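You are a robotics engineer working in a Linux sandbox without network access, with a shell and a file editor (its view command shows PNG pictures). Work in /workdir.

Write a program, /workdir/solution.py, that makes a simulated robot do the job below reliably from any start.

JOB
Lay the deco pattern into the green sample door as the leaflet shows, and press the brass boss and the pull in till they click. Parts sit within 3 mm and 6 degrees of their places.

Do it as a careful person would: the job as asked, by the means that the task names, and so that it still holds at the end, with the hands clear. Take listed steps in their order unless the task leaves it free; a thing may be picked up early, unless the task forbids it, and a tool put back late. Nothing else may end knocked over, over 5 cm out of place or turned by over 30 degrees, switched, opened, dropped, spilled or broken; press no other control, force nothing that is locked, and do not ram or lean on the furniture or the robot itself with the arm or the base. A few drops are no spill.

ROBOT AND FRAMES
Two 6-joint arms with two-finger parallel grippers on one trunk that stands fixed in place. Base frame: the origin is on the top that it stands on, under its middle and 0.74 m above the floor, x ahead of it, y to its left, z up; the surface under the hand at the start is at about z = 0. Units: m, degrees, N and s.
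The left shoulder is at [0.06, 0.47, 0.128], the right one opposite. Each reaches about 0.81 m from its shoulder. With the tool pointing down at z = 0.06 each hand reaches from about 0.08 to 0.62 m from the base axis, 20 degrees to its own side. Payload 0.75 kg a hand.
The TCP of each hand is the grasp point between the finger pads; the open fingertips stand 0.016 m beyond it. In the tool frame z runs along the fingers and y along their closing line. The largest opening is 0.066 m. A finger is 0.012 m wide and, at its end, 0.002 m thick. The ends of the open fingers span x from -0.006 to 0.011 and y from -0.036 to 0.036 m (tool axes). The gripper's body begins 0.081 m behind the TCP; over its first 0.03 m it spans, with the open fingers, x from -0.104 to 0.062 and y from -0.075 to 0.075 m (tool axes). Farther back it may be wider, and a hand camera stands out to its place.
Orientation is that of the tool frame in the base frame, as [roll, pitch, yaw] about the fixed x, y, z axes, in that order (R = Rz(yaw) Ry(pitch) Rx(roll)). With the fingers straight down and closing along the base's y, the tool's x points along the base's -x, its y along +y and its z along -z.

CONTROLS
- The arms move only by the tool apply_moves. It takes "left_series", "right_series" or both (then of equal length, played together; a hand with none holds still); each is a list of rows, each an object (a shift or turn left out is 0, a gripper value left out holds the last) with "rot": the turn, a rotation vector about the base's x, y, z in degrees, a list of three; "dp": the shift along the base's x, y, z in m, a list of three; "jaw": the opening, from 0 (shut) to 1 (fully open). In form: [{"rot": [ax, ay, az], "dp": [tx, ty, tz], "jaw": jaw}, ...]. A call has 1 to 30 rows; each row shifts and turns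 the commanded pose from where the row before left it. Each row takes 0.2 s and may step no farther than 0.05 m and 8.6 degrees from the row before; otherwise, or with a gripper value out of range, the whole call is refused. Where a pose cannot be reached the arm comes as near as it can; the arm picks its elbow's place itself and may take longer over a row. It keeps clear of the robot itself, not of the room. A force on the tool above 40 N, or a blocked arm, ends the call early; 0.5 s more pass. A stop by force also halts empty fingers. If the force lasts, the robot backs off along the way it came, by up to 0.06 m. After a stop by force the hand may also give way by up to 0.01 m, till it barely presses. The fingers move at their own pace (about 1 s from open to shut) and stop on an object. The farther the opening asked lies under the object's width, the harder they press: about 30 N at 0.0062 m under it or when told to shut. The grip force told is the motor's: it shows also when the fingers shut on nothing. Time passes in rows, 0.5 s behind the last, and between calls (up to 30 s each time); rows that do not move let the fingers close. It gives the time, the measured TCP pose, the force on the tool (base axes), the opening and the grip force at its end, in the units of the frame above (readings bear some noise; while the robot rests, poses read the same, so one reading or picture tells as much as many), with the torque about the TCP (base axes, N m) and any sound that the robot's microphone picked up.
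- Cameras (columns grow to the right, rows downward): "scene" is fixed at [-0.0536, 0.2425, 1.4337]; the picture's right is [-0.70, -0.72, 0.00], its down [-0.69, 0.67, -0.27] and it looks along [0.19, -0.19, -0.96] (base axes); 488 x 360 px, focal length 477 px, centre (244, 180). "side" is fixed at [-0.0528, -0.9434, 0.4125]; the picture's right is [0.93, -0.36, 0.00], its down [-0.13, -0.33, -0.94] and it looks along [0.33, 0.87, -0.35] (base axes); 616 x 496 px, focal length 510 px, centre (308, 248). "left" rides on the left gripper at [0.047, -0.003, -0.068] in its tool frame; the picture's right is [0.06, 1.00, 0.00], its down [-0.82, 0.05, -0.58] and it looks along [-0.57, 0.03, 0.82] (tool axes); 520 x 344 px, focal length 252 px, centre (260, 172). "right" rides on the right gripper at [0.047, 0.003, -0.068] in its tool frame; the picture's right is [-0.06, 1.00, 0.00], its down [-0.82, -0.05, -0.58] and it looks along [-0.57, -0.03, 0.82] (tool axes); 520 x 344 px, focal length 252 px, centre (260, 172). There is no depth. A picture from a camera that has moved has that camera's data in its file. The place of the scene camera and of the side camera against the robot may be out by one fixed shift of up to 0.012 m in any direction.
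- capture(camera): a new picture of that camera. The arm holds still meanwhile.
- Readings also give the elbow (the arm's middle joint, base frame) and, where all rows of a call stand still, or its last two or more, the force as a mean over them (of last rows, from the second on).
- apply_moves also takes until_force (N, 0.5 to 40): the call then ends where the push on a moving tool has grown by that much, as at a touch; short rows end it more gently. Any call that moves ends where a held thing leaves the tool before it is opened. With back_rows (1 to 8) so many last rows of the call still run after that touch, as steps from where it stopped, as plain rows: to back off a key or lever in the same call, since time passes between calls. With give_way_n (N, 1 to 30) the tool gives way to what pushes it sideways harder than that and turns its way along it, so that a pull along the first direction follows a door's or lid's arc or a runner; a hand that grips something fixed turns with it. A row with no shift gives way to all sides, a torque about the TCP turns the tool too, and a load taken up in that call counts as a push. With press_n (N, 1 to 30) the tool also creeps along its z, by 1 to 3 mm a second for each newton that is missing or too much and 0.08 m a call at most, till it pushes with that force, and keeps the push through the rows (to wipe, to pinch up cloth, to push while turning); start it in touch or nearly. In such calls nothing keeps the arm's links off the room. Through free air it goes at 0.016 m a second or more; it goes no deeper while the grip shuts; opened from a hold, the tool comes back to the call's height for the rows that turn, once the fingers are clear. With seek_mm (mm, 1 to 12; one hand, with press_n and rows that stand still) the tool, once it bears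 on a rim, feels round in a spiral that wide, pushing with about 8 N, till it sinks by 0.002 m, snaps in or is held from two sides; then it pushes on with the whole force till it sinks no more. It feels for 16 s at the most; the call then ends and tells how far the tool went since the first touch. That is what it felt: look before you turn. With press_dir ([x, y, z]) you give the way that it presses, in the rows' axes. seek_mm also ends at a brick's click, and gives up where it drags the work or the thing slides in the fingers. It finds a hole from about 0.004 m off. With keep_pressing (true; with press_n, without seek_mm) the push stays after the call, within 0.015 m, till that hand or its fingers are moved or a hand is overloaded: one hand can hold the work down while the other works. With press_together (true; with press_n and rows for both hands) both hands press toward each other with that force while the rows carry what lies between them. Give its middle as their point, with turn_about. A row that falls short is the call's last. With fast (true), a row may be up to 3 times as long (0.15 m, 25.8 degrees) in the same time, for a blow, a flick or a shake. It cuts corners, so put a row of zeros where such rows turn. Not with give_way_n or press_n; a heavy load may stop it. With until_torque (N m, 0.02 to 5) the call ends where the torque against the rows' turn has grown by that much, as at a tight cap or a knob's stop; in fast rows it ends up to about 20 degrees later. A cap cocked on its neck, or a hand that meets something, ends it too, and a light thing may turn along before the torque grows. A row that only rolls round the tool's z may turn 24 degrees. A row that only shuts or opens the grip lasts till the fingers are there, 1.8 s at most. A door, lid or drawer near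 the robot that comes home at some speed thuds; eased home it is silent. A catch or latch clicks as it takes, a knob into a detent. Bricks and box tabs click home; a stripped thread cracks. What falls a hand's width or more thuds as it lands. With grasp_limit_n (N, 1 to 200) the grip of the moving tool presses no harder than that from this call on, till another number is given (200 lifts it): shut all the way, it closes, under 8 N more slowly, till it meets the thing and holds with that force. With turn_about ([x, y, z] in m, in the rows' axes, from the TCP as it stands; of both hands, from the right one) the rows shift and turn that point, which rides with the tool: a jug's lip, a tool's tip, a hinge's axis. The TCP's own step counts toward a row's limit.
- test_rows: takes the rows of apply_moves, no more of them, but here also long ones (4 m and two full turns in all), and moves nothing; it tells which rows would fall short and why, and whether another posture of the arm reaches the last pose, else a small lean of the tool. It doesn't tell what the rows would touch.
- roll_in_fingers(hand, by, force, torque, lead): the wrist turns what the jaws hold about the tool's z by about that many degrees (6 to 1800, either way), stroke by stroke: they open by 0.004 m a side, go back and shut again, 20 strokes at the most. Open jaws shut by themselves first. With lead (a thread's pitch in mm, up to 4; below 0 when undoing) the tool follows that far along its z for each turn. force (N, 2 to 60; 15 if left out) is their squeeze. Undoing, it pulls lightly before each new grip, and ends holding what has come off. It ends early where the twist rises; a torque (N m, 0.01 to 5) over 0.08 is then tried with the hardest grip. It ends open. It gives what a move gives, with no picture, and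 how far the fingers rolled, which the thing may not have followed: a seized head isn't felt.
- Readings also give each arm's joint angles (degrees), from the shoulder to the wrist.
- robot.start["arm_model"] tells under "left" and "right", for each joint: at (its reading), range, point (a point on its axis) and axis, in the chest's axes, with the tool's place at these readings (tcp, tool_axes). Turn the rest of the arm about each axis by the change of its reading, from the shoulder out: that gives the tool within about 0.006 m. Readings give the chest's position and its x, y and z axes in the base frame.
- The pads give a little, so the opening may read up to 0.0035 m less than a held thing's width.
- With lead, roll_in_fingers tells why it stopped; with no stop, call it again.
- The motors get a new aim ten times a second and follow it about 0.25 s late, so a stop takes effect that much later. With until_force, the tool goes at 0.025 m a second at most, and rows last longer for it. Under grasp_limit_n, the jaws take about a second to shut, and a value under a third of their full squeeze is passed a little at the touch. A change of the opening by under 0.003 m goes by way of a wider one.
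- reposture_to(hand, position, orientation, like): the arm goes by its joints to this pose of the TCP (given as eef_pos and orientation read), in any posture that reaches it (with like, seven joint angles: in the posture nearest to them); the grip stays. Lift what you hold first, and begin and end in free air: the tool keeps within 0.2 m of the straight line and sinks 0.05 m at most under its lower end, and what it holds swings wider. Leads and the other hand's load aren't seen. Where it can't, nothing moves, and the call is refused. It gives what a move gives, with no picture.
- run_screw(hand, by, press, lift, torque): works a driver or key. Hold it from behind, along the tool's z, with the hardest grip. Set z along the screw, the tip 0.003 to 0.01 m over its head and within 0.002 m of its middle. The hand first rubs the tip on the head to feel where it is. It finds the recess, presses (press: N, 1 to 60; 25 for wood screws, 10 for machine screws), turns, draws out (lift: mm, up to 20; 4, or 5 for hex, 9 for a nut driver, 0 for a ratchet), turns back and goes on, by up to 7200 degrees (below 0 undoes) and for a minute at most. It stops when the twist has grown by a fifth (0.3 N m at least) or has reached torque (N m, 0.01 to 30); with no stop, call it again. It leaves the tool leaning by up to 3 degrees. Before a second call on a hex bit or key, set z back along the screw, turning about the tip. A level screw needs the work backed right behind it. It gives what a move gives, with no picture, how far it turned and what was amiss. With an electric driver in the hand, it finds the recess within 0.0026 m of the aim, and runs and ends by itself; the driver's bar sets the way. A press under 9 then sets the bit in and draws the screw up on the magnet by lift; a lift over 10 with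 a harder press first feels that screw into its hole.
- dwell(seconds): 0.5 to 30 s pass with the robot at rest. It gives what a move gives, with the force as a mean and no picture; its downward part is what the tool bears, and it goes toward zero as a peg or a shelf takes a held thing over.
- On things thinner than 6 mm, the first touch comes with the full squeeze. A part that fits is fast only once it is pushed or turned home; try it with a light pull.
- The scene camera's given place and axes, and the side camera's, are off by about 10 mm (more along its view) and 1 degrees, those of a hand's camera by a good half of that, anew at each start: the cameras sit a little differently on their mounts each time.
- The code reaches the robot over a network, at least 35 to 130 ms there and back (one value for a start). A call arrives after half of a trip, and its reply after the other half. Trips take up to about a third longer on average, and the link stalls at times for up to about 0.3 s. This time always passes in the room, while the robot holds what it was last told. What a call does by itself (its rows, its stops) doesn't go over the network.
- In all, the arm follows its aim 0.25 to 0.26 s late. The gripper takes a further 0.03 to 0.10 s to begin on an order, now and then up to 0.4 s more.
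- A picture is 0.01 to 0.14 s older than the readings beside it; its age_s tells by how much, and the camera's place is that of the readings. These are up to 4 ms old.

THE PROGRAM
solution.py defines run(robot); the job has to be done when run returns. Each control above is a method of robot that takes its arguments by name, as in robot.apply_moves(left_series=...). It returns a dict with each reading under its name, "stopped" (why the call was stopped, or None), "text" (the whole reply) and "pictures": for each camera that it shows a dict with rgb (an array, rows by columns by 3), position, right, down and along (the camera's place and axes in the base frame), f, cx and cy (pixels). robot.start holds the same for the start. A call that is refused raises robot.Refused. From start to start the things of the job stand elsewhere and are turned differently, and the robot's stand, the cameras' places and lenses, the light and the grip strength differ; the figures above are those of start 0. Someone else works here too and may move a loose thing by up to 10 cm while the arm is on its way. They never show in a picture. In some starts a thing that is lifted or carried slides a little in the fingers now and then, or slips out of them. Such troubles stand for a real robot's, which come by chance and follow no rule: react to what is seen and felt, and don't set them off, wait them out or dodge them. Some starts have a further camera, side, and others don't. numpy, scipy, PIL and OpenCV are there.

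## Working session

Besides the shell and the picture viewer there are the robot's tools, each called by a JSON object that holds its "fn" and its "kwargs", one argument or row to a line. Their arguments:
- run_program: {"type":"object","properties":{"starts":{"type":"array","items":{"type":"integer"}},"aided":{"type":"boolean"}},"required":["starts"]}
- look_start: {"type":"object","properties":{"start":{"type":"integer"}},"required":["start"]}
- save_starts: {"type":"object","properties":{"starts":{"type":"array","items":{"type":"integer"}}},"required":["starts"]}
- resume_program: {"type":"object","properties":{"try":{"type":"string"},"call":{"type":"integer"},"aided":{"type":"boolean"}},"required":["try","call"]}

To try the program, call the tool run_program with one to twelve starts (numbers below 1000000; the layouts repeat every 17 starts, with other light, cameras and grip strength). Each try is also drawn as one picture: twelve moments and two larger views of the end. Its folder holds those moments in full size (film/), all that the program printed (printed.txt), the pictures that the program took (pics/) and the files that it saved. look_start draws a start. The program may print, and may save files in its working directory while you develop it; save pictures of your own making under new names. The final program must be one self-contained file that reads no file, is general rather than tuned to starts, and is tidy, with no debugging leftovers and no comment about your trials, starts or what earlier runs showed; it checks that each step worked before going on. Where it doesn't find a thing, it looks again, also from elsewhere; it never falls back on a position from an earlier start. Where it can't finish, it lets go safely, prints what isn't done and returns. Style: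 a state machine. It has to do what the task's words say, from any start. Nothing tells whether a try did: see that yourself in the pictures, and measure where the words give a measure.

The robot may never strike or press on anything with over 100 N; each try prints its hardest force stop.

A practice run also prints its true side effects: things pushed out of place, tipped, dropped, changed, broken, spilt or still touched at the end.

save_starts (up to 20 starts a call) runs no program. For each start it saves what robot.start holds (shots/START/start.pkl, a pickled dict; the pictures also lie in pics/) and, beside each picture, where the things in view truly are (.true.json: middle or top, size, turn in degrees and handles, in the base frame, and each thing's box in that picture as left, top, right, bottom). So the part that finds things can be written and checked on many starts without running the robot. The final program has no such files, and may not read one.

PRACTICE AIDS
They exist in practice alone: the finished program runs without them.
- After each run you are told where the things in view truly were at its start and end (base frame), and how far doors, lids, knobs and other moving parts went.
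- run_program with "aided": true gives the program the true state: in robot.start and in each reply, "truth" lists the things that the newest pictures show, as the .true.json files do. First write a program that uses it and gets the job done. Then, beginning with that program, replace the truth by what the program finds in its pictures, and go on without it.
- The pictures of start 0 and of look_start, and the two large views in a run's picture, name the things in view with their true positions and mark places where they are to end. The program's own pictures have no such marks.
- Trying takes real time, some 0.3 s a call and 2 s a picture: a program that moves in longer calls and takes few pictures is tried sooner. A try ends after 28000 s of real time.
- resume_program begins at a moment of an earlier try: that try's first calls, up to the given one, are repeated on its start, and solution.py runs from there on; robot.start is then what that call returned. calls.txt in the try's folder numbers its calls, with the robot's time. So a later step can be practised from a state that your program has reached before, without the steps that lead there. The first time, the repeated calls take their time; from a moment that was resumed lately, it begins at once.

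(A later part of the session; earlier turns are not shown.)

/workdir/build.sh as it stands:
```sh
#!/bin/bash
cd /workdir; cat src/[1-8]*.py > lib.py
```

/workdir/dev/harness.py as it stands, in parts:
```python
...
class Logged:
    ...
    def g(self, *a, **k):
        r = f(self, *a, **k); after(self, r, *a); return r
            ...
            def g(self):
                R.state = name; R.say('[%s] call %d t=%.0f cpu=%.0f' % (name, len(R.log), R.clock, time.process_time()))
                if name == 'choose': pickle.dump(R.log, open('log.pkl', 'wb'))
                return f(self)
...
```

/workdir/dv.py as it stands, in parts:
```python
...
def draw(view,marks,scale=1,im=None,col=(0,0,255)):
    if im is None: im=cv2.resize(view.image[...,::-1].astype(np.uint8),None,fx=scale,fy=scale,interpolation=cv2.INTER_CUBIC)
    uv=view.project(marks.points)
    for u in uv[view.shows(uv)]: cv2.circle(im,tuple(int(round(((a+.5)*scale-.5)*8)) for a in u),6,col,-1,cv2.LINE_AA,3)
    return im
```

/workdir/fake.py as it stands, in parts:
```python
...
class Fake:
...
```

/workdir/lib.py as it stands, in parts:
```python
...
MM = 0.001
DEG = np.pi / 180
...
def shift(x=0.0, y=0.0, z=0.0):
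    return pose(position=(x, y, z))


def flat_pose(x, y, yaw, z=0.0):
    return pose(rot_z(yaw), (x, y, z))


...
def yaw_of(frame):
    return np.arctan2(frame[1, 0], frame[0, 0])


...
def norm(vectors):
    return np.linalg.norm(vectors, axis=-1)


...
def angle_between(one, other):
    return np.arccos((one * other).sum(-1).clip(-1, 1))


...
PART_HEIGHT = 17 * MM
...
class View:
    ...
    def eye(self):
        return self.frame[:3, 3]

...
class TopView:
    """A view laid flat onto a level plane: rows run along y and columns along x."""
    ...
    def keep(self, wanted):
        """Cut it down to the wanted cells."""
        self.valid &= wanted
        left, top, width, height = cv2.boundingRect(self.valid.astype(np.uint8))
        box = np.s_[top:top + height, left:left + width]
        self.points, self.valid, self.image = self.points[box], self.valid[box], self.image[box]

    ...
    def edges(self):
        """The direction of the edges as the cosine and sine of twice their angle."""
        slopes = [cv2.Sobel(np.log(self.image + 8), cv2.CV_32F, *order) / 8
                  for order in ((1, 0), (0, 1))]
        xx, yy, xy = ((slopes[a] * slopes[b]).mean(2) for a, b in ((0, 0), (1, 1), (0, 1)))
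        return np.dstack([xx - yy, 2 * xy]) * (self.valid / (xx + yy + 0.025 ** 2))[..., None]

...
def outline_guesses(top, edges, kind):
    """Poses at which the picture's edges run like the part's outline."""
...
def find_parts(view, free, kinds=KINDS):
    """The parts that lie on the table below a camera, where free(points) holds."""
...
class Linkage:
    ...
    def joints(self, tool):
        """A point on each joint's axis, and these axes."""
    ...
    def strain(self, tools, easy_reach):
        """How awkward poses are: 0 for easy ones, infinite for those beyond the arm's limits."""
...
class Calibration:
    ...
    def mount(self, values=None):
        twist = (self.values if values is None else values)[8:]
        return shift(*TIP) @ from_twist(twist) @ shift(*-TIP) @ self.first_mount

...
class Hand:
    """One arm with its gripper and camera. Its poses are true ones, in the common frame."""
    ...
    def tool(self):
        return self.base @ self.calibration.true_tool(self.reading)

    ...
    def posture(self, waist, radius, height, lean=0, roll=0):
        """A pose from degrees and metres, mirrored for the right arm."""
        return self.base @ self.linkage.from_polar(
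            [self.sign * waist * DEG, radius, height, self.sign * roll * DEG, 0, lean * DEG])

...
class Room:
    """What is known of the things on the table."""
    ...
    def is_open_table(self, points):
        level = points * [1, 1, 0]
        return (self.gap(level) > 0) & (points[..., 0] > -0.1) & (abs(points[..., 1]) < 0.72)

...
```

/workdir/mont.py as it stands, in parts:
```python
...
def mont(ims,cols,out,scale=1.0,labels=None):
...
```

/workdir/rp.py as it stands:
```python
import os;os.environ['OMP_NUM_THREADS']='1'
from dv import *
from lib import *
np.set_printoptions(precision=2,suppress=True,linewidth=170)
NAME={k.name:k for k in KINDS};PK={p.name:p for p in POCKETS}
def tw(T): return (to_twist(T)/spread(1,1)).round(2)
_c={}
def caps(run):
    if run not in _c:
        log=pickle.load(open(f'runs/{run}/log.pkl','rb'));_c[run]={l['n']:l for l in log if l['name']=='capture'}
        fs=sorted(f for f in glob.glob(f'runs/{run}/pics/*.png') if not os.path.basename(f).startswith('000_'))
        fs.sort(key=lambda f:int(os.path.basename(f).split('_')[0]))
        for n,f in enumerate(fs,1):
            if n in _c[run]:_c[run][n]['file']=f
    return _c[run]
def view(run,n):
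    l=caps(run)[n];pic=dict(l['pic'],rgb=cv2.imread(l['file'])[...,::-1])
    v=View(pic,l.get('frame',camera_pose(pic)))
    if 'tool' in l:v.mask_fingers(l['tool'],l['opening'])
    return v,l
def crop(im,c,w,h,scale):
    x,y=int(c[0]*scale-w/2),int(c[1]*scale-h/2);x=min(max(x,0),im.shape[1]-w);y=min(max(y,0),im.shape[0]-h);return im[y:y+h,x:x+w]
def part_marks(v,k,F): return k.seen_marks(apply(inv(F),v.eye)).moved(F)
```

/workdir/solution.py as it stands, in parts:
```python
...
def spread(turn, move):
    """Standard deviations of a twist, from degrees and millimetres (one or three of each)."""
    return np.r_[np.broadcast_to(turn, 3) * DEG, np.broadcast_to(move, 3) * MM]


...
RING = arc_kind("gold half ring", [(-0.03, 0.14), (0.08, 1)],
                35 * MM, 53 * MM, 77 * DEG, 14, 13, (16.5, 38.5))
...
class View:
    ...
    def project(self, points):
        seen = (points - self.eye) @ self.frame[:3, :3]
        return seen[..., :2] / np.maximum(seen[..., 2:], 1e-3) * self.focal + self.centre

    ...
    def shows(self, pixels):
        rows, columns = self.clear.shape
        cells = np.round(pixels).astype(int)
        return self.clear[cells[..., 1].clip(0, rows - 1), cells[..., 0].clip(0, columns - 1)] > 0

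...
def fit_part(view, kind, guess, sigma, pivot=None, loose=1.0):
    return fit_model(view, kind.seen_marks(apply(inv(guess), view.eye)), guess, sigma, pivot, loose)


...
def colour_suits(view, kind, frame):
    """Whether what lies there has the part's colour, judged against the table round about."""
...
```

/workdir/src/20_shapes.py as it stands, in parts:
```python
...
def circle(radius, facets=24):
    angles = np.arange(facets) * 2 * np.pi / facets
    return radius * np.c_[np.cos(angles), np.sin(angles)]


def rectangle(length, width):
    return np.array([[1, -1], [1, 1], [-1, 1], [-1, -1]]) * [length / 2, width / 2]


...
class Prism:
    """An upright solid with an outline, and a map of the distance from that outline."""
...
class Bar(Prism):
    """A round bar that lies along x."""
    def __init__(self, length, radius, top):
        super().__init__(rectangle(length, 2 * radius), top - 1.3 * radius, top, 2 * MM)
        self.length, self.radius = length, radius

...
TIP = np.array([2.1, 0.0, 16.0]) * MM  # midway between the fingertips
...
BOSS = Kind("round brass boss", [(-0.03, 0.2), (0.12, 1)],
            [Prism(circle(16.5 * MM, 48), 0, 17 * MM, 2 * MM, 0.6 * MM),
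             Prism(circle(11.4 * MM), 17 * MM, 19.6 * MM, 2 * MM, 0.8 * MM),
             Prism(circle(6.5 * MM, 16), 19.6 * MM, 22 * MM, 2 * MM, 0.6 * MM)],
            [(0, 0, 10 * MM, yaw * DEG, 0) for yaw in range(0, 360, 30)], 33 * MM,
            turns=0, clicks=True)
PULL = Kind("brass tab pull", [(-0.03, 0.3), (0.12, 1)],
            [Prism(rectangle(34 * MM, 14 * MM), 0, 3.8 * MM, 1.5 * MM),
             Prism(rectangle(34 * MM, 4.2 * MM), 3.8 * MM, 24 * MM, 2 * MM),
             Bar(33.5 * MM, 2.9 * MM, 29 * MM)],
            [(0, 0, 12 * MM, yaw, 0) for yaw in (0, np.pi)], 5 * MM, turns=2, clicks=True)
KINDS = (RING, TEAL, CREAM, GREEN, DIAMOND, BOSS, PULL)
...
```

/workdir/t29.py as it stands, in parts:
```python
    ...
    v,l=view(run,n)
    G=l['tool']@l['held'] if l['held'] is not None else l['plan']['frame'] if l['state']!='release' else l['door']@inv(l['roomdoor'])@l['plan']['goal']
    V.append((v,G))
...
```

```bash
cd /workdir && cat t25.py; python t25.py 2>&1 | tail -30 | cut -c1-200
```

```text
import os;os.environ['OMP_NUM_THREADS']='1'
from dv import *
from lib import *
import sys
np.set_printoptions(precision=2,suppress=True,linewidth=170)
st=pickle.load(open('shots/0/start.pkl','rb'))
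def ik(L,T):
    P,A=L.joints(T);sp=P[3]-P[1];w=np.arctan2(sp[1],sp[0]);up=unit(P[2]-P[1]);f=A[3]
    sg=lambda a,b,n:np.arctan2(np.cross(a,b)@n,a@b)
    return np.array([w,sg(UP,up,A[1]),sg(up,f,A[1]),sg(A[1],A[4],f),sg(f,T[:3,2],A[4]),sg(A[4],T[:3,1],T[:3,2])])/DEG
def history(run):
    log=pickle.load(open(f'runs/{run}/log.pkl','rb'));s=int(run.split('start')[1])%17
    st=pickle.load(open(f'shots/{s}/start.pkl','rb'));L={h:Linkage(st,h) for h in('left','right')};cmd={};out=[]
    for i,l in enumerate(log):
        if l['name']!='apply_moves':continue
        h='left' if 'left_series' in l['kw'] else 'right';rd=toolT(l['r'],h)
        if h not in cmd or l['r']['stopped'] or l['state'] in('carry','approach'):cmd[h]=rd.copy();continue
        for r in l['kw'][h+'_series']:
            cmd[h][:3,:3]=rot(np.array(r.get('rot',[0,0,0]))*DEG)@cmd[h][:3,:3];cmd[h][:3,3]+=r.get('dp',0)
        out.append((i,l['state'],h,ik(L[h],cmd[h]),ik(L[h],rd),len(l['kw'][h+'_series'])))
    return out
if __name__=='__main__':
  H=history('009_start0')
  for i,s,h,c,r,n in H:
    if 186<i<230:print(i,s,h,n,'cmd',c,'lag',c-r)
187 insert left 10 cmd [-71.7   54.78  45.54   8.72  77.81 124.39] lag [-0.5   0.14  0.19  0.14  0.68 -0.5 ]
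189 insert left 10 cmd [-72.19  53.8   47.84   9.1   75.91 124.21] lag [-0.26 -0.14  0.7   0.05  0.11 -0.16]
191 insert left 10 cmd [-72.04  53.    49.34   9.27  74.34 124.25] lag [-0.43  0.08  0.32 -0.07  0.46 -0.21]
193 insert left 8 cmd [-72.15  52.67  50.07   8.81  73.61 123.57] lag [-0.37 -0.01  0.39  0.02  0.54 -0.03]
195 insert left 9 cmd [-72.06  52.3   50.65   9.07  73.07 124.37] lag [-0.46  0.19  0.16 -0.14  0.44 -0.42]
197 insert left 9 cmd [-72.13  52.34  50.73   8.86  72.62 123.94] lag [-0.32  0.43 -0.37  0.07  0.63 -0.02]
199 insert left 9 cmd [-71.97  52.33  50.63   9.07  72.41 124.31] lag [-0.45  0.21  0.08  0.1   0.54 -0.52]
201 insert left 9 cmd [-72.05  52.24  50.87   8.68  72.6  123.3 ] lag [-0.36  0.3  -0.04 -0.05  0.69 -0.23]
203 insert left 9 cmd [-72.03  52.21  50.97   8.98  72.4  124.08] lag [-0.54 -0.1   0.61  0.    0.34 -0.48]
205 insert left 9 cmd [-72.13  51.94  51.38   8.84  72.32 124.01] lag [-0.31  0.19 -0.04 -0.14  0.76 -0.06]
207 insert left 9 cmd [-71.93  51.97  51.22   8.59  72.32 123.57] lag [-0.38 -0.29  0.16  0.05  0.65 -0.09]
209 insert left 9 cmd [-71.99  51.59  51.23   8.91  72.27 124.25] lag [-0.43 -0.27  0.55  0.1  -0.04 -0.32]
211 insert left 9 cmd [-72.    51.73  51.36   8.69  72.05 123.64] lag [-0.46  0.11 -0.07 -0.01  0.75 -0.32]
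213 insert left 9 cmd [-72.08  51.91  51.17   8.61  72.29 123.42] lag [-0.23 -0.25  0.73 -0.08 -0.03 -0.1 ]
215 insert left 9 cmd [-71.87  51.74  51.59   8.85  71.89 124.31] lag [-0.59  0.    0.37  0.35  0.44 -0.57]
217 insert left 9 cmd [-72.12  51.83  51.54   8.82  72.07 123.4 ] lag [-0.5   0.01  0.28  0.33  0.4  -0.44]
219 insert left 10 cmd [-72.12  51.82  51.43   9.17  72.   123.99] lag [-0.57 -0.28  0.58  0.31  0.2  -0.31]
221 insert left 9 cmd [-72.15  51.7   51.49   8.9   72.08 123.58] lag [-0.47 -0.18  0.26  0.27  0.07 -0.35]
223 insert left 9 cmd [-72.09  51.73  51.25   9.16  71.81 124.05] lag [-0.37  0.07  0.11  0.15  0.53 -0.05]
225 insert left 9 cmd [-71.95  51.86  51.32   8.85  72.15 123.89] lag [-0.5  -0.17  0.55  0.38  0.03 -0.36]
227 insert left 9 cmd [-72.03  51.83  51.35   8.87  72.08 123.54] lag [-0.26 -0.04  0.5  -0.05  0.3  -0.07]
229 insert left 9 cmd [-71.87  51.9   51.42   8.68  72.22 123.77] lag [-0.27 -0.35  1.04 -0.08  0.06 -0.08]
```

```bash
cd /workdir && grep -l seek_mm runs/*/solution.py dev/*; grep -h -i -E "seek|spiral" runs/00[5-8]*/printed.txt | cut -c1-330 | head -20; python - <<'E'
from rp import *
v=[];
for n in range(16,36):
    w,l=view('009_start3',n)
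    room=np.array([.494,.264,.01])
    px=w.project(room)
    if w.shows(px) :
        f=fit_part(w,RING,caps('009_start3')[68]['plan']['frame'],spread([.3,.3,6],[3,3,2]));print(n,px,round(f.quality,2),f.count,colour_suits(w,RING,f.frame),w.eye)
E
```

```text
33 [301.17 221.46] 0.71 255 True [0.29 0.31 0.33]
34 [172.2  212.01] 0.72 256 True [0.33 0.41 0.33]
35 [ 40.52 156.69] 0.78 121 True [0.34 0.52 0.33]
```

```bash
cd /workdir && python - <<'E'
from rp import *
G=caps('009_start3')[68]['plan']['frame'];print(G[:3,3])
for n in (33,34):
    w,l=view('009_start3',n)
    ps=find_parts(w,lambda p:p[...,0]>-1)
    print(n,[(p.kind.name,(p.frame[:2,3]*1000).round(),round(p.merit,2)) for p in ps])
    reach=w.eye[2]+.1;top=TopView(w,PART_HEIGHT,w.eye[:2]-reach,w.eye[:2]+reach,2.5*MM);top.keep(norm(top.points[...,:2]-w.eye[:2])<reach)
    print([(g[:2,3]*1000).round() for g in outline_guesses(top,top.edges(),RING)])
ims=[draw(w,part_marks(w,RING,G),1) for w in [view('009_start3',n)[0] for n in(33,34)]]
mont(ims,2,'v/a.png')
E
```

```text
[0.49 0.26 0.  ]
33 [('long teal arc', array([383., 293.]), np.float64(0.41)), ('short green arc', array([459., 516.]), np.float64(0.2)), ('long cream arc', array([532., 123.]), np.float64(0.2)), ('gold half ring', array([491., 264.]), np.float64(0.19)), ('brass tab pull', array([660., 151.]), np.float64(0.16)), ('round brass boss', array([496., -12.]), np.float64(0.12)), ('brass tab pull', array([551.,  10.]), np.float64(0.1))]
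[array([492., 266.]), array([615., 136.]), array([385., 296.]), array([190., 181.]), array([635., 188.]), array([630., 171.]), array([412., 183.]), array([442., 513.])]
34 [('long teal arc', array([383., 293.]), np.float64(0.24)), ('gold half ring', array([495., 264.]), np.float64(0.21)), ('brass tab pull', array([653., 140.]), np.float64(0.1))]
[array([492., 266.]), array([387., 301.])]
```

View /workdir/v/a.png

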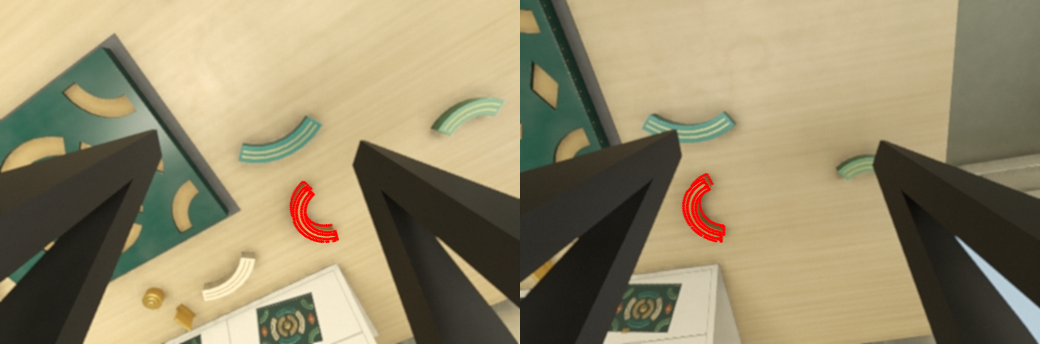

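```bash
cd /workdir && python - <<'E'
from rp import *
from types import SimpleNamespace as N
room=Room([N(linkage=N(shoulder=np.array([.06,s*.47,.128]))) for s in(1,-1)])
room.door=caps('009_start3')[68]['roomdoor'];room.leaflet=flat_pose(.5936,.0653,0)
for n in (33,34):
    w,l=view('009_start3',n)
    ps=find_parts(w,room.is_open_table)
    print(n,[(p.kind.name,(p.frame[:2,3]*1000).round(),round(p.merit,2)) for p in ps])
    reach=w.eye[2]+.1;top=TopView(w,PART_HEIGHT,w.eye[:2]-reach,w.eye[:2]+reach,2.5*MM);top.keep(room.is_open_table(top.points)&(norm(top.points[...,:2]-w.eye[:2])<reach))
    for g in outline_guesses(top,top.edges(),RING):
        f=fit_part(w,RING,g,spread([.3,.3,6],[3,3,2]))
        print((g[:2,3]*1000).round(),yaw_of(g)/DEG,colour_suits(w,RING,g),f.quality,f.count)
print(yaw_of(caps('009_start3')[68]['plan']['frame'])/DEG)
E
grep -n "loose \[" runs/009_start3/notes.txt | cut -c1-900
```

```text
33 [('long teal arc', array([383., 293.]), np.float64(0.41)), ('brass tab pull', array([455., 283.]), np.float64(0.21)), ('short green arc', array([459., 516.]), np.float64(0.2)), ('long cream arc', array([532., 123.]), np.float64(0.2)), ('brass tab pull', array([521., 284.]), np.float64(0.13)), ('round brass boss', array([496., -12.]), np.float64(0.12)), ('brass tab pull', array([551.,  10.]), np.float64(0.1))]
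[492. 266.] 180.0 True 0.6958706327771209 256
[385. 296.] -99.00000000000001 False 0.5363700706520119 257
[442. 513.] 81.0 False 0.32389531655559517 250
[412. 183.] -45.000000000000014 False 0.31009906315163993 256
[195. 188.] 36.0 False 0.2472612021009832 256
34 [('long teal arc', array([383., 293.]), np.float64(0.24)), ('gold half ring', array([495., 264.]), np.float64(0.21))]
[492. 266.] 180.0 True 0.7137771684220517 256
[387. 301.] -99.00000000000001 False 0.4562553060565314 233
-179.8345410385059
13:  loose [('teal', 51, -169, 0.41), ('green', 355, -416, 0.29), ('teal', 383, 293, 0.41), ('orange', 195, 410, 0.33), ('green', 124, 283, 0.34), ('orange', 225, -434, 0.28), ('cream', 356, -243, 0.22), ('green', 459, 514, 0.21), ('brass', 496, -12, 0.12), ('half', 536, -364, 0.21), ('tab', 551, 10, 0.1), ('cream', 532, 123, 0.2), ('green', 473, -257, 0.08)]
47:  loose [('teal', 383, 293, 0.41), ('orange', 195, 409, 0.34), ('green', 354, -416, 0.29), ('green', 124, 283, 0.37), ('cream', 358, -244, 0.26), ('teal', 50, -170, 0.38), ('orange', 225, -434, 0.25), ('green', 459, 516, 0.23), ('half', 536, -364, 0.2), ('cream', 532, 122, 0.22), ('tab', 551, 11, 0.1), ('half', 494, 264, 0.23), ('green', 474, -256, 0.09)]
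```

```bash
cd /workdir && python - <<'E'
import re
s=open('src/20_shapes.py').read()
s=s.replace('''[Prism(circle(16.5 * MM, 48), 0, 17 * MM, 2 * MM, 0.6 * MM),
             Prism(circle(11.4 * MM), 17 * MM, 19.6 * MM, 2 * MM, 0.8 * MM),
             Prism(circle(6.5 * MM, 16), 19.6 * MM, 22 * MM, 2 * MM, 0.6 * MM)],
            [(0, 0, 10 * MM,''','''[Prism(circle(16.5 * MM, 48), 0, 15.6 * MM, 2 * MM, 0.5 * MM),
             Prism(circle(11.7 * MM, 36), 15.6 * MM, 18.7 * MM, 2 * MM),
             Prism(circle(6.75 * MM, 20), 18.7 * MM, 21.6 * MM, 2 * MM)],
            [(0, 0, 9.5 * MM,''')
s=s.replace('''[Prism(rectangle(34 * MM, 14 * MM), 0, 3.8 * MM, 1.5 * MM),
             Prism(rectangle(34 * MM, 4.2 * MM), 3.8 * MM, 24 * MM, 2 * MM),
             Bar(33.5 * MM, 2.9 * MM, 29 * MM)],
            [(0, 0, 12 * MM,''','''[Prism(rectangle(34.4 * MM, 14.2 * MM), 0.5 * MM, 4.9 * MM, 1.5 * MM),
             Prism(rectangle(34.4 * MM, 3.8 * MM), 4.9 * MM, 22.7 * MM, 2 * MM),
             Bar(34.4 * MM, 3 * MM, 27.8 * MM)],
            [(0, 0, 13 * MM,''')
s=s.replace('top - 1.3 * radius','top - 1.7 * radius')
open('src/20_shapes.py','w').write(s)
E
./build.sh; cat > t32.py <<'E'
from rp import *
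C=caps('009_start3');good=C[78]['held'];ims=[]
for n in(69,70,71,72,73,77):
    v,l=view('009_start3',n);tool=l['tool']
    G=tool@good if n>70 else l['plan']['frame']
    o=[]
    for a in np.arange(-6,6.1,1):
        g=G@shift(y=-RING.middle)@flat_pose(0,0,a*DEG)@shift(y=RING.middle)
        f=fit_part(v,RING,g,spread([.5,1,.3],[.5,.5,1.5]),tool@shift(*TIP),loose=.5);o.append('%.2f'%f.quality)
    print(n,' '.join(o))
    if n in(70,72):ims.append(draw(v,part_marks(v,RING,fit_part(v,RING,G,spread([.5,1,.3],[.5,.5,1.5])).frame),2)[60:560,200:840])
mont(ims,2,'v/a.png')
E
python t32.py
```

```text
69 0.72 0.72 0.74 0.72 0.73 0.75 0.77 0.74 0.75 0.73 0.72 0.71 0.71
70 0.68 0.69 0.71 0.72 0.73 0.77 0.77 0.76 0.69 0.68 0.69 0.68 0.68
71 0.70 0.72 0.74 0.74 0.74 0.79 0.83 0.78 0.75 0.70 0.71 0.72 0.72
72 0.66 0.70 0.72 0.76 0.74 0.78 0.84 0.78 0.78 0.75 0.73 0.73 0.74
73 0.67 0.69 0.71 0.75 0.74 0.79 0.81 0.75 0.68 0.68 0.67 0.72 0.73
77 0.73 0.74 0.78 0.77 0.76 0.84 0.86 0.81 0.75 0.73 0.73 0.74 0.73
```

View /workdir/v/a.png

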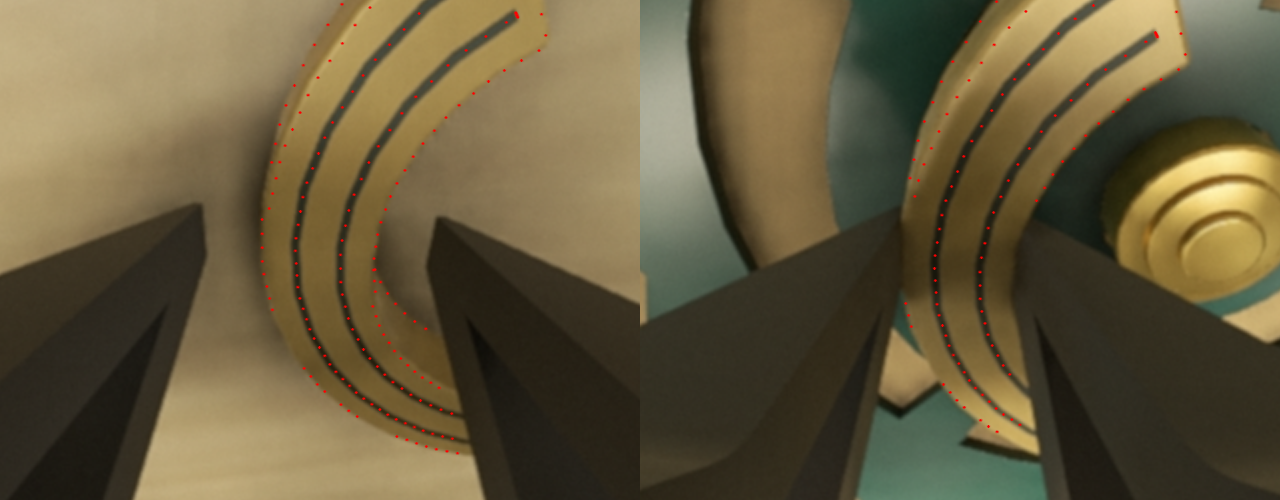

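```bash
cd /workdir && cat t17.py; cat t18.py; cat t22.py
```

```text
import os;os.environ['OMP_NUM_THREADS']='1'
from dv import *
from lib import *
from t2 import truth
from t16 import NAME,true_frame
from fake import Fake
R=Fake(0);H=Hand(R,'left');pic=R.start['pictures']['left']
P=np.dstack(np.meshgrid(np.arange(.8,-.15,-.004),np.arange(.85,-.35,-.004),[.017],indexing='ij'))[:,:,0:3] if 0 else None
xs,ys=np.meshgrid(np.arange(.8,-.15,-.004),np.arange(.85,-.35,-.004),indexing='ij');P=np.dstack([xs,ys,xs*0+.017])
ims=[]
import sys
L=eval(sys.argv[1])
tot=np.zeros(xs.shape)
for p in L:
    T=H.posture(*p);v=View(pic,T@H.calibration.mount());v.mask_fingers(T,float(sys.argv[2]))
    d=norm(P-v.eye);ok=v.shows(v.project(P))&((P-v.eye)@v.frame[:3,2]>0)&(norm(P[...,:2]-v.eye[:2])<v.eye[2]*1.1)
    tot+=cv2.erode(ok.astype(np.uint8),cv2.getStructuringElement(cv2.MORPH_ELLIPSE,(25,25)),borderValue=1)
    print(p,T[:3,3].round(2),v.eye.round(2))
    if len(ims)<2: ims.append(np.dstack([ok*150+50]*3).astype(np.uint8))
ims.append(np.dstack([np.minimum(tot,3)*60+50]*3).astype(np.uint8))
for im in ims:
  for s in range(17):
    for t in truth(s):
        if t['name'] in NAME:
            x,y=t['centre'][:2];y=abs(y);cv2.circle(im,(int((.85-y)/.004),int((.8-x)/.004)),1,(0,0,255),-1)
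  cv2.circle(im,(int((.85-.47)/.004),int((.8-.06)/.004)),25,(255,0,0),1);cv2.circle(im,(int(.85/.004),200),12,(255,0,0),1)
cv2.imwrite('v/a.png',np.hstack(ims))
import os;os.environ['OMP_NUM_THREADS']='1'
from dv import *
from lib import *
from t2 import truth
from t16 import NAME,true_frame,door_of
import time,sys
V=pickle.load(open('/tmp/far.pkl','rb'))
res={};tt=0;n=0;bad=[]
for i,(s,h,v) in enumerate(V):
    if (h=='scene')!=(sys.argv[1]=='scene'):continue
    v.image=v.image.astype(np.float32);D=door_of(s)
    t0=time.time()
    F=find_parts(v,(-.1,-.72),(.7,.72),lambda P:DOOR_SLAB.distance(apply(inv(D),P))>0)
    tt+=time.time()-t0;n+=1
    T=[t for t in truth(s) if t['name'] in NAME];used=set()
    for t in T:
        k=NAME[t['name']];G=true_frame(t);P=apply(G,np.insert(k.outline,2,.017,1));c=(k.outline.max(0)+k.outline.min(0))/2
        m=[(j,f) for j,f in enumerate(F) if norm(apply(f.frame,np.r_[c,0])[:2]-t['centre'][:2])<.02 and f.kind is k]
        if m:
            j,f=m[0];used.add(j);dy=wrap(2*(yaw_of(f.frame)-yaw_of(G)))/2/DEG*(k is not BOSS)
            res.setdefault(k.name,[]).append((f.quality,norm(apply(f.frame,np.r_[c,0])[:2]-t['centre'][:2])/MM,abs(dy)))
        elif v.shows(v.project(P)).mean()>.95 and norm(G[:2,3]-v.eye[:2])<v.eye[2]*1.15 and h!='scene': print('miss',i,s,h,k.name,t['centre'][:2],v.project(G[:3,3]).round())
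    for j,f in enumerate(F):
        if j not in used: print('false',i,s,h,f.kind.name,f.frame[:2,3].round(3),round(f.quality,2),[t['name'] for t in T if norm(t['centre'][:2]-f.frame[:2,3])<.05])
np.set_printoptions(precision=2,suppress=True)
for k,a in res.items():a=np.array(a);print(k,len(a),*np.percentile(a,[0,5,50,95,100],axis=0).T)
print(tt/n)
import os;os.environ['OMP_NUM_THREADS']='1'
from dv import *
from lib import *
from t2 import truth
from t16 import NAME,true_frame,door_of
from fake import Fake
import time,sys
R=Fake(0);hands=[Hand(R,s) for s in('left','right')]
def exact(s):
    if os.path.exists(f'/tmp/exact{s}.pkl'): return pickle.load(open(f'/tmp/exact{s}.pkl','rb'))
    st=pickle.load(open(f'shots/{s}/start.pkl','rb'));pic=st['pictures']['scene'];v=View(pic,camera_pose(pic));out=[]
    for t in truth(s):
        if t['name'] in NAME:
            k=NAME[t['name']];G=true_frame(t);c=shift(*(k.outline.max(0)+k.outline.min(0))/2)
            a=max((0,np.pi),key=lambda a:fit_part(v,k,G@c@flat_pose(0,0,a)@inv(c),spread([.1,.1,2],[12,12,1])).quality) if hasattr(k,'middle') else 0
            out.append((k.name,G@c@flat_pose(0,0,a)@inv(c)))
    pickle.dump(out,open(f'/tmp/exact{s}.pkl','wb'));return out
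for s in range(17):
    room=Room(hands);room.door=door_of(s);lf=[t for t in truth(s) if t['name']=='leaflet']
    room.leaflet=flat_pose(*lf[0]['centre'][:2],(lf[0]['yaw']+90)*DEG)@shift(-.0965) if lf else flat_pose(.6,0,0)
    room.sightings=[Part(NAME[n],G) for n,G in exact(s)];P=Planner(hands,room);o=[];t0=time.time()
    for step in STEPS:
        for _ in range(8):
            op=[p for p in step if p not in room.seated];loose=room.loose()
            if not op or not any(p.kind is op[0].kind for p in loose):break
            pl=P.best(op,loose);k=pl.part.kind
            if not np.isfinite(pl.cost):o.append(f'{k.name} IMPOSSIBLE {pl.part.frame[:2,3].round(2)}');room.forget(pl.part);continue
            lean=tilt_of(pl.hold)/DEG*np.sign(pl.hold[2,0]);re=[norm((T@shift(z=-.1997))[:3,3]-pl.hand.linkage.shoulder) for T in(pl.part.frame@pl.fetch,pl.goal@pl.hold)]
            if pl.cost>3.5:o.append(f"{k.name.split()[-2]}{k.name.split()[-1]} {pl.hand.side[0]} c{pl.cost:.0f} l{lean:.0f} s{norm(rot_vector((inv(pl.fetch)@pl.hold)[:3,:3]))/DEG:.0f} r{re[0]:.2f}/{re[1]:.2f}"+('' if pl.pocket else f' RELAY{pl.part.frame[:2,3].round(2)}>{pl.goal[:2,3].round(2)}'))
            room.forget(pl.part)
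            if pl.pocket:room.seated[pl.pocket]=pl.pocket.seat
            else:room.sightings.append(Part(k,pl.goal))
    print(s,round(time.time()-t0,1),'; '.join(o))
```

```bash
cd /workdir && python - <<'E'
from rp import *
from fake import Fake
H=Hand(Fake(0),'left')
for p in [(0,.2,.33,35),(0,.2,.33,25),(0,.3,.25,35),(0,.2,.27,35),(0,.22,.28,35),(0,.25,.3,30),(0,.25,.28,35),(0,.2,.25,40),(0,.3,.33,15),(0,.18,.3,25),(0,.18,.3,20),(0,.48,.3,25)]:
    T=H.posture(*p);P,A=H.linkage.joints(T);print(p,round(angle_between(A[3],A[5])/DEG),H.linkage.strain(T[None],1),(T[:3,3]-[.06,.47,0]).round(2),(T@H.calibration.mount())[:3,3]-[.06,.47,0])
E
python t17.py "[(w,.25,.27,35) for w in (30,0,-30,-60,-90,-115)]+[(-95,.3,.33,15)]+[(w,.36,.33,15) for w in (-78,-56,-34,-12,10)]" .066 >/dev/null
```

```text
(0, 0.2, 0.33, 35) 133 [inf] [ 0.09 -0.    0.29] [ 0.09 -0.01  0.37]
(0, 0.2, 0.33, 25) 123 [inf] [ 0.12 -0.    0.28] [ 0.11 -0.01  0.35]
(0, 0.3, 0.25, 35) 114 [0.] [ 0.19 -0.    0.21] [ 0.19 -0.01  0.29]
(0, 0.2, 0.27, 35) 121 [inf] [ 0.09 -0.    0.23] [ 0.09 -0.01  0.31]
(0, 0.22, 0.28, 35) 122 [inf] [ 0.11 -0.    0.24] [ 0.11 -0.01  0.32]
(0, 0.25, 0.3, 30) 120 [inf] [ 0.15 -0.    0.26] [ 0.15 -0.01  0.33]
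(0, 0.25, 0.28, 35) 121 [inf] [ 0.14 -0.    0.24] [ 0.14 -0.01  0.32]
(0, 0.2, 0.25, 40) 122 [inf] [ 0.07 -0.    0.23] [ 0.08 -0.01  0.3 ]
(0, 0.3, 0.33, 15) 110 [0.] [ 0.25 -0.    0.27] [ 0.23 -0.01  0.34]
(0, 0.18, 0.3, 25) 119 [inf] [ 0.1  -0.    0.25] [ 0.09 -0.01  0.32]
(0, 0.18, 0.3, 20) 114 [0.] [ 0.11 -0.    0.24] [ 0.1  -0.01  0.32]
(0, 0.48, 0.3, 25) 126 [inf] [ 0.4  -0.    0.25] [ 0.39 -0.01  0.32]
```

View /workdir/v/a.png

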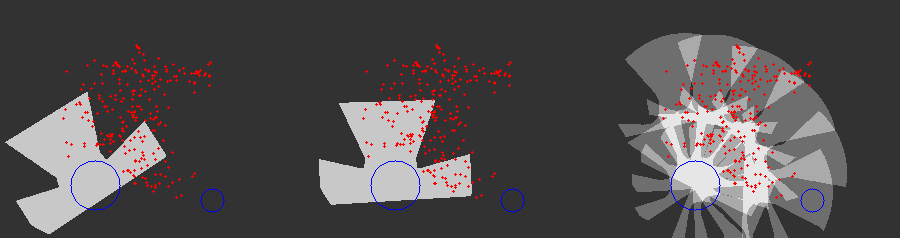

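```bash
cd /workdir && sed -i 's/ims.append(np.dstack(\[np.minimum(tot,3)\*60+50\]\*3).astype(np.uint8))/ims=[np.dstack([np.minimum(tot,3)*60+50]*3).astype(np.uint8)]/; s/cv2.imwrite(.v\/a.png.,np.hstack(ims))/cv2.imwrite("v\/a.png",cv2.resize(np.hstack(ims),None,fx=2,fy=2))/' t17.py && python t17.py "[(w,.28,.24,35) for w in (25,-2,-29,-56,-83,-110)]+[(-95,.3,.33,15)]+[(w,.36,.33,15) for w in (-78,-56,-34,-12,10)]" .066 | head -2
```

```text
(25, 0.28, 0.24, 35) [0.21 0.54 0.2 ] [0.22 0.53 0.28]
(-2, 0.28, 0.24, 35) [0.23 0.46 0.2 ] [0.23 0.46 0.28]
```

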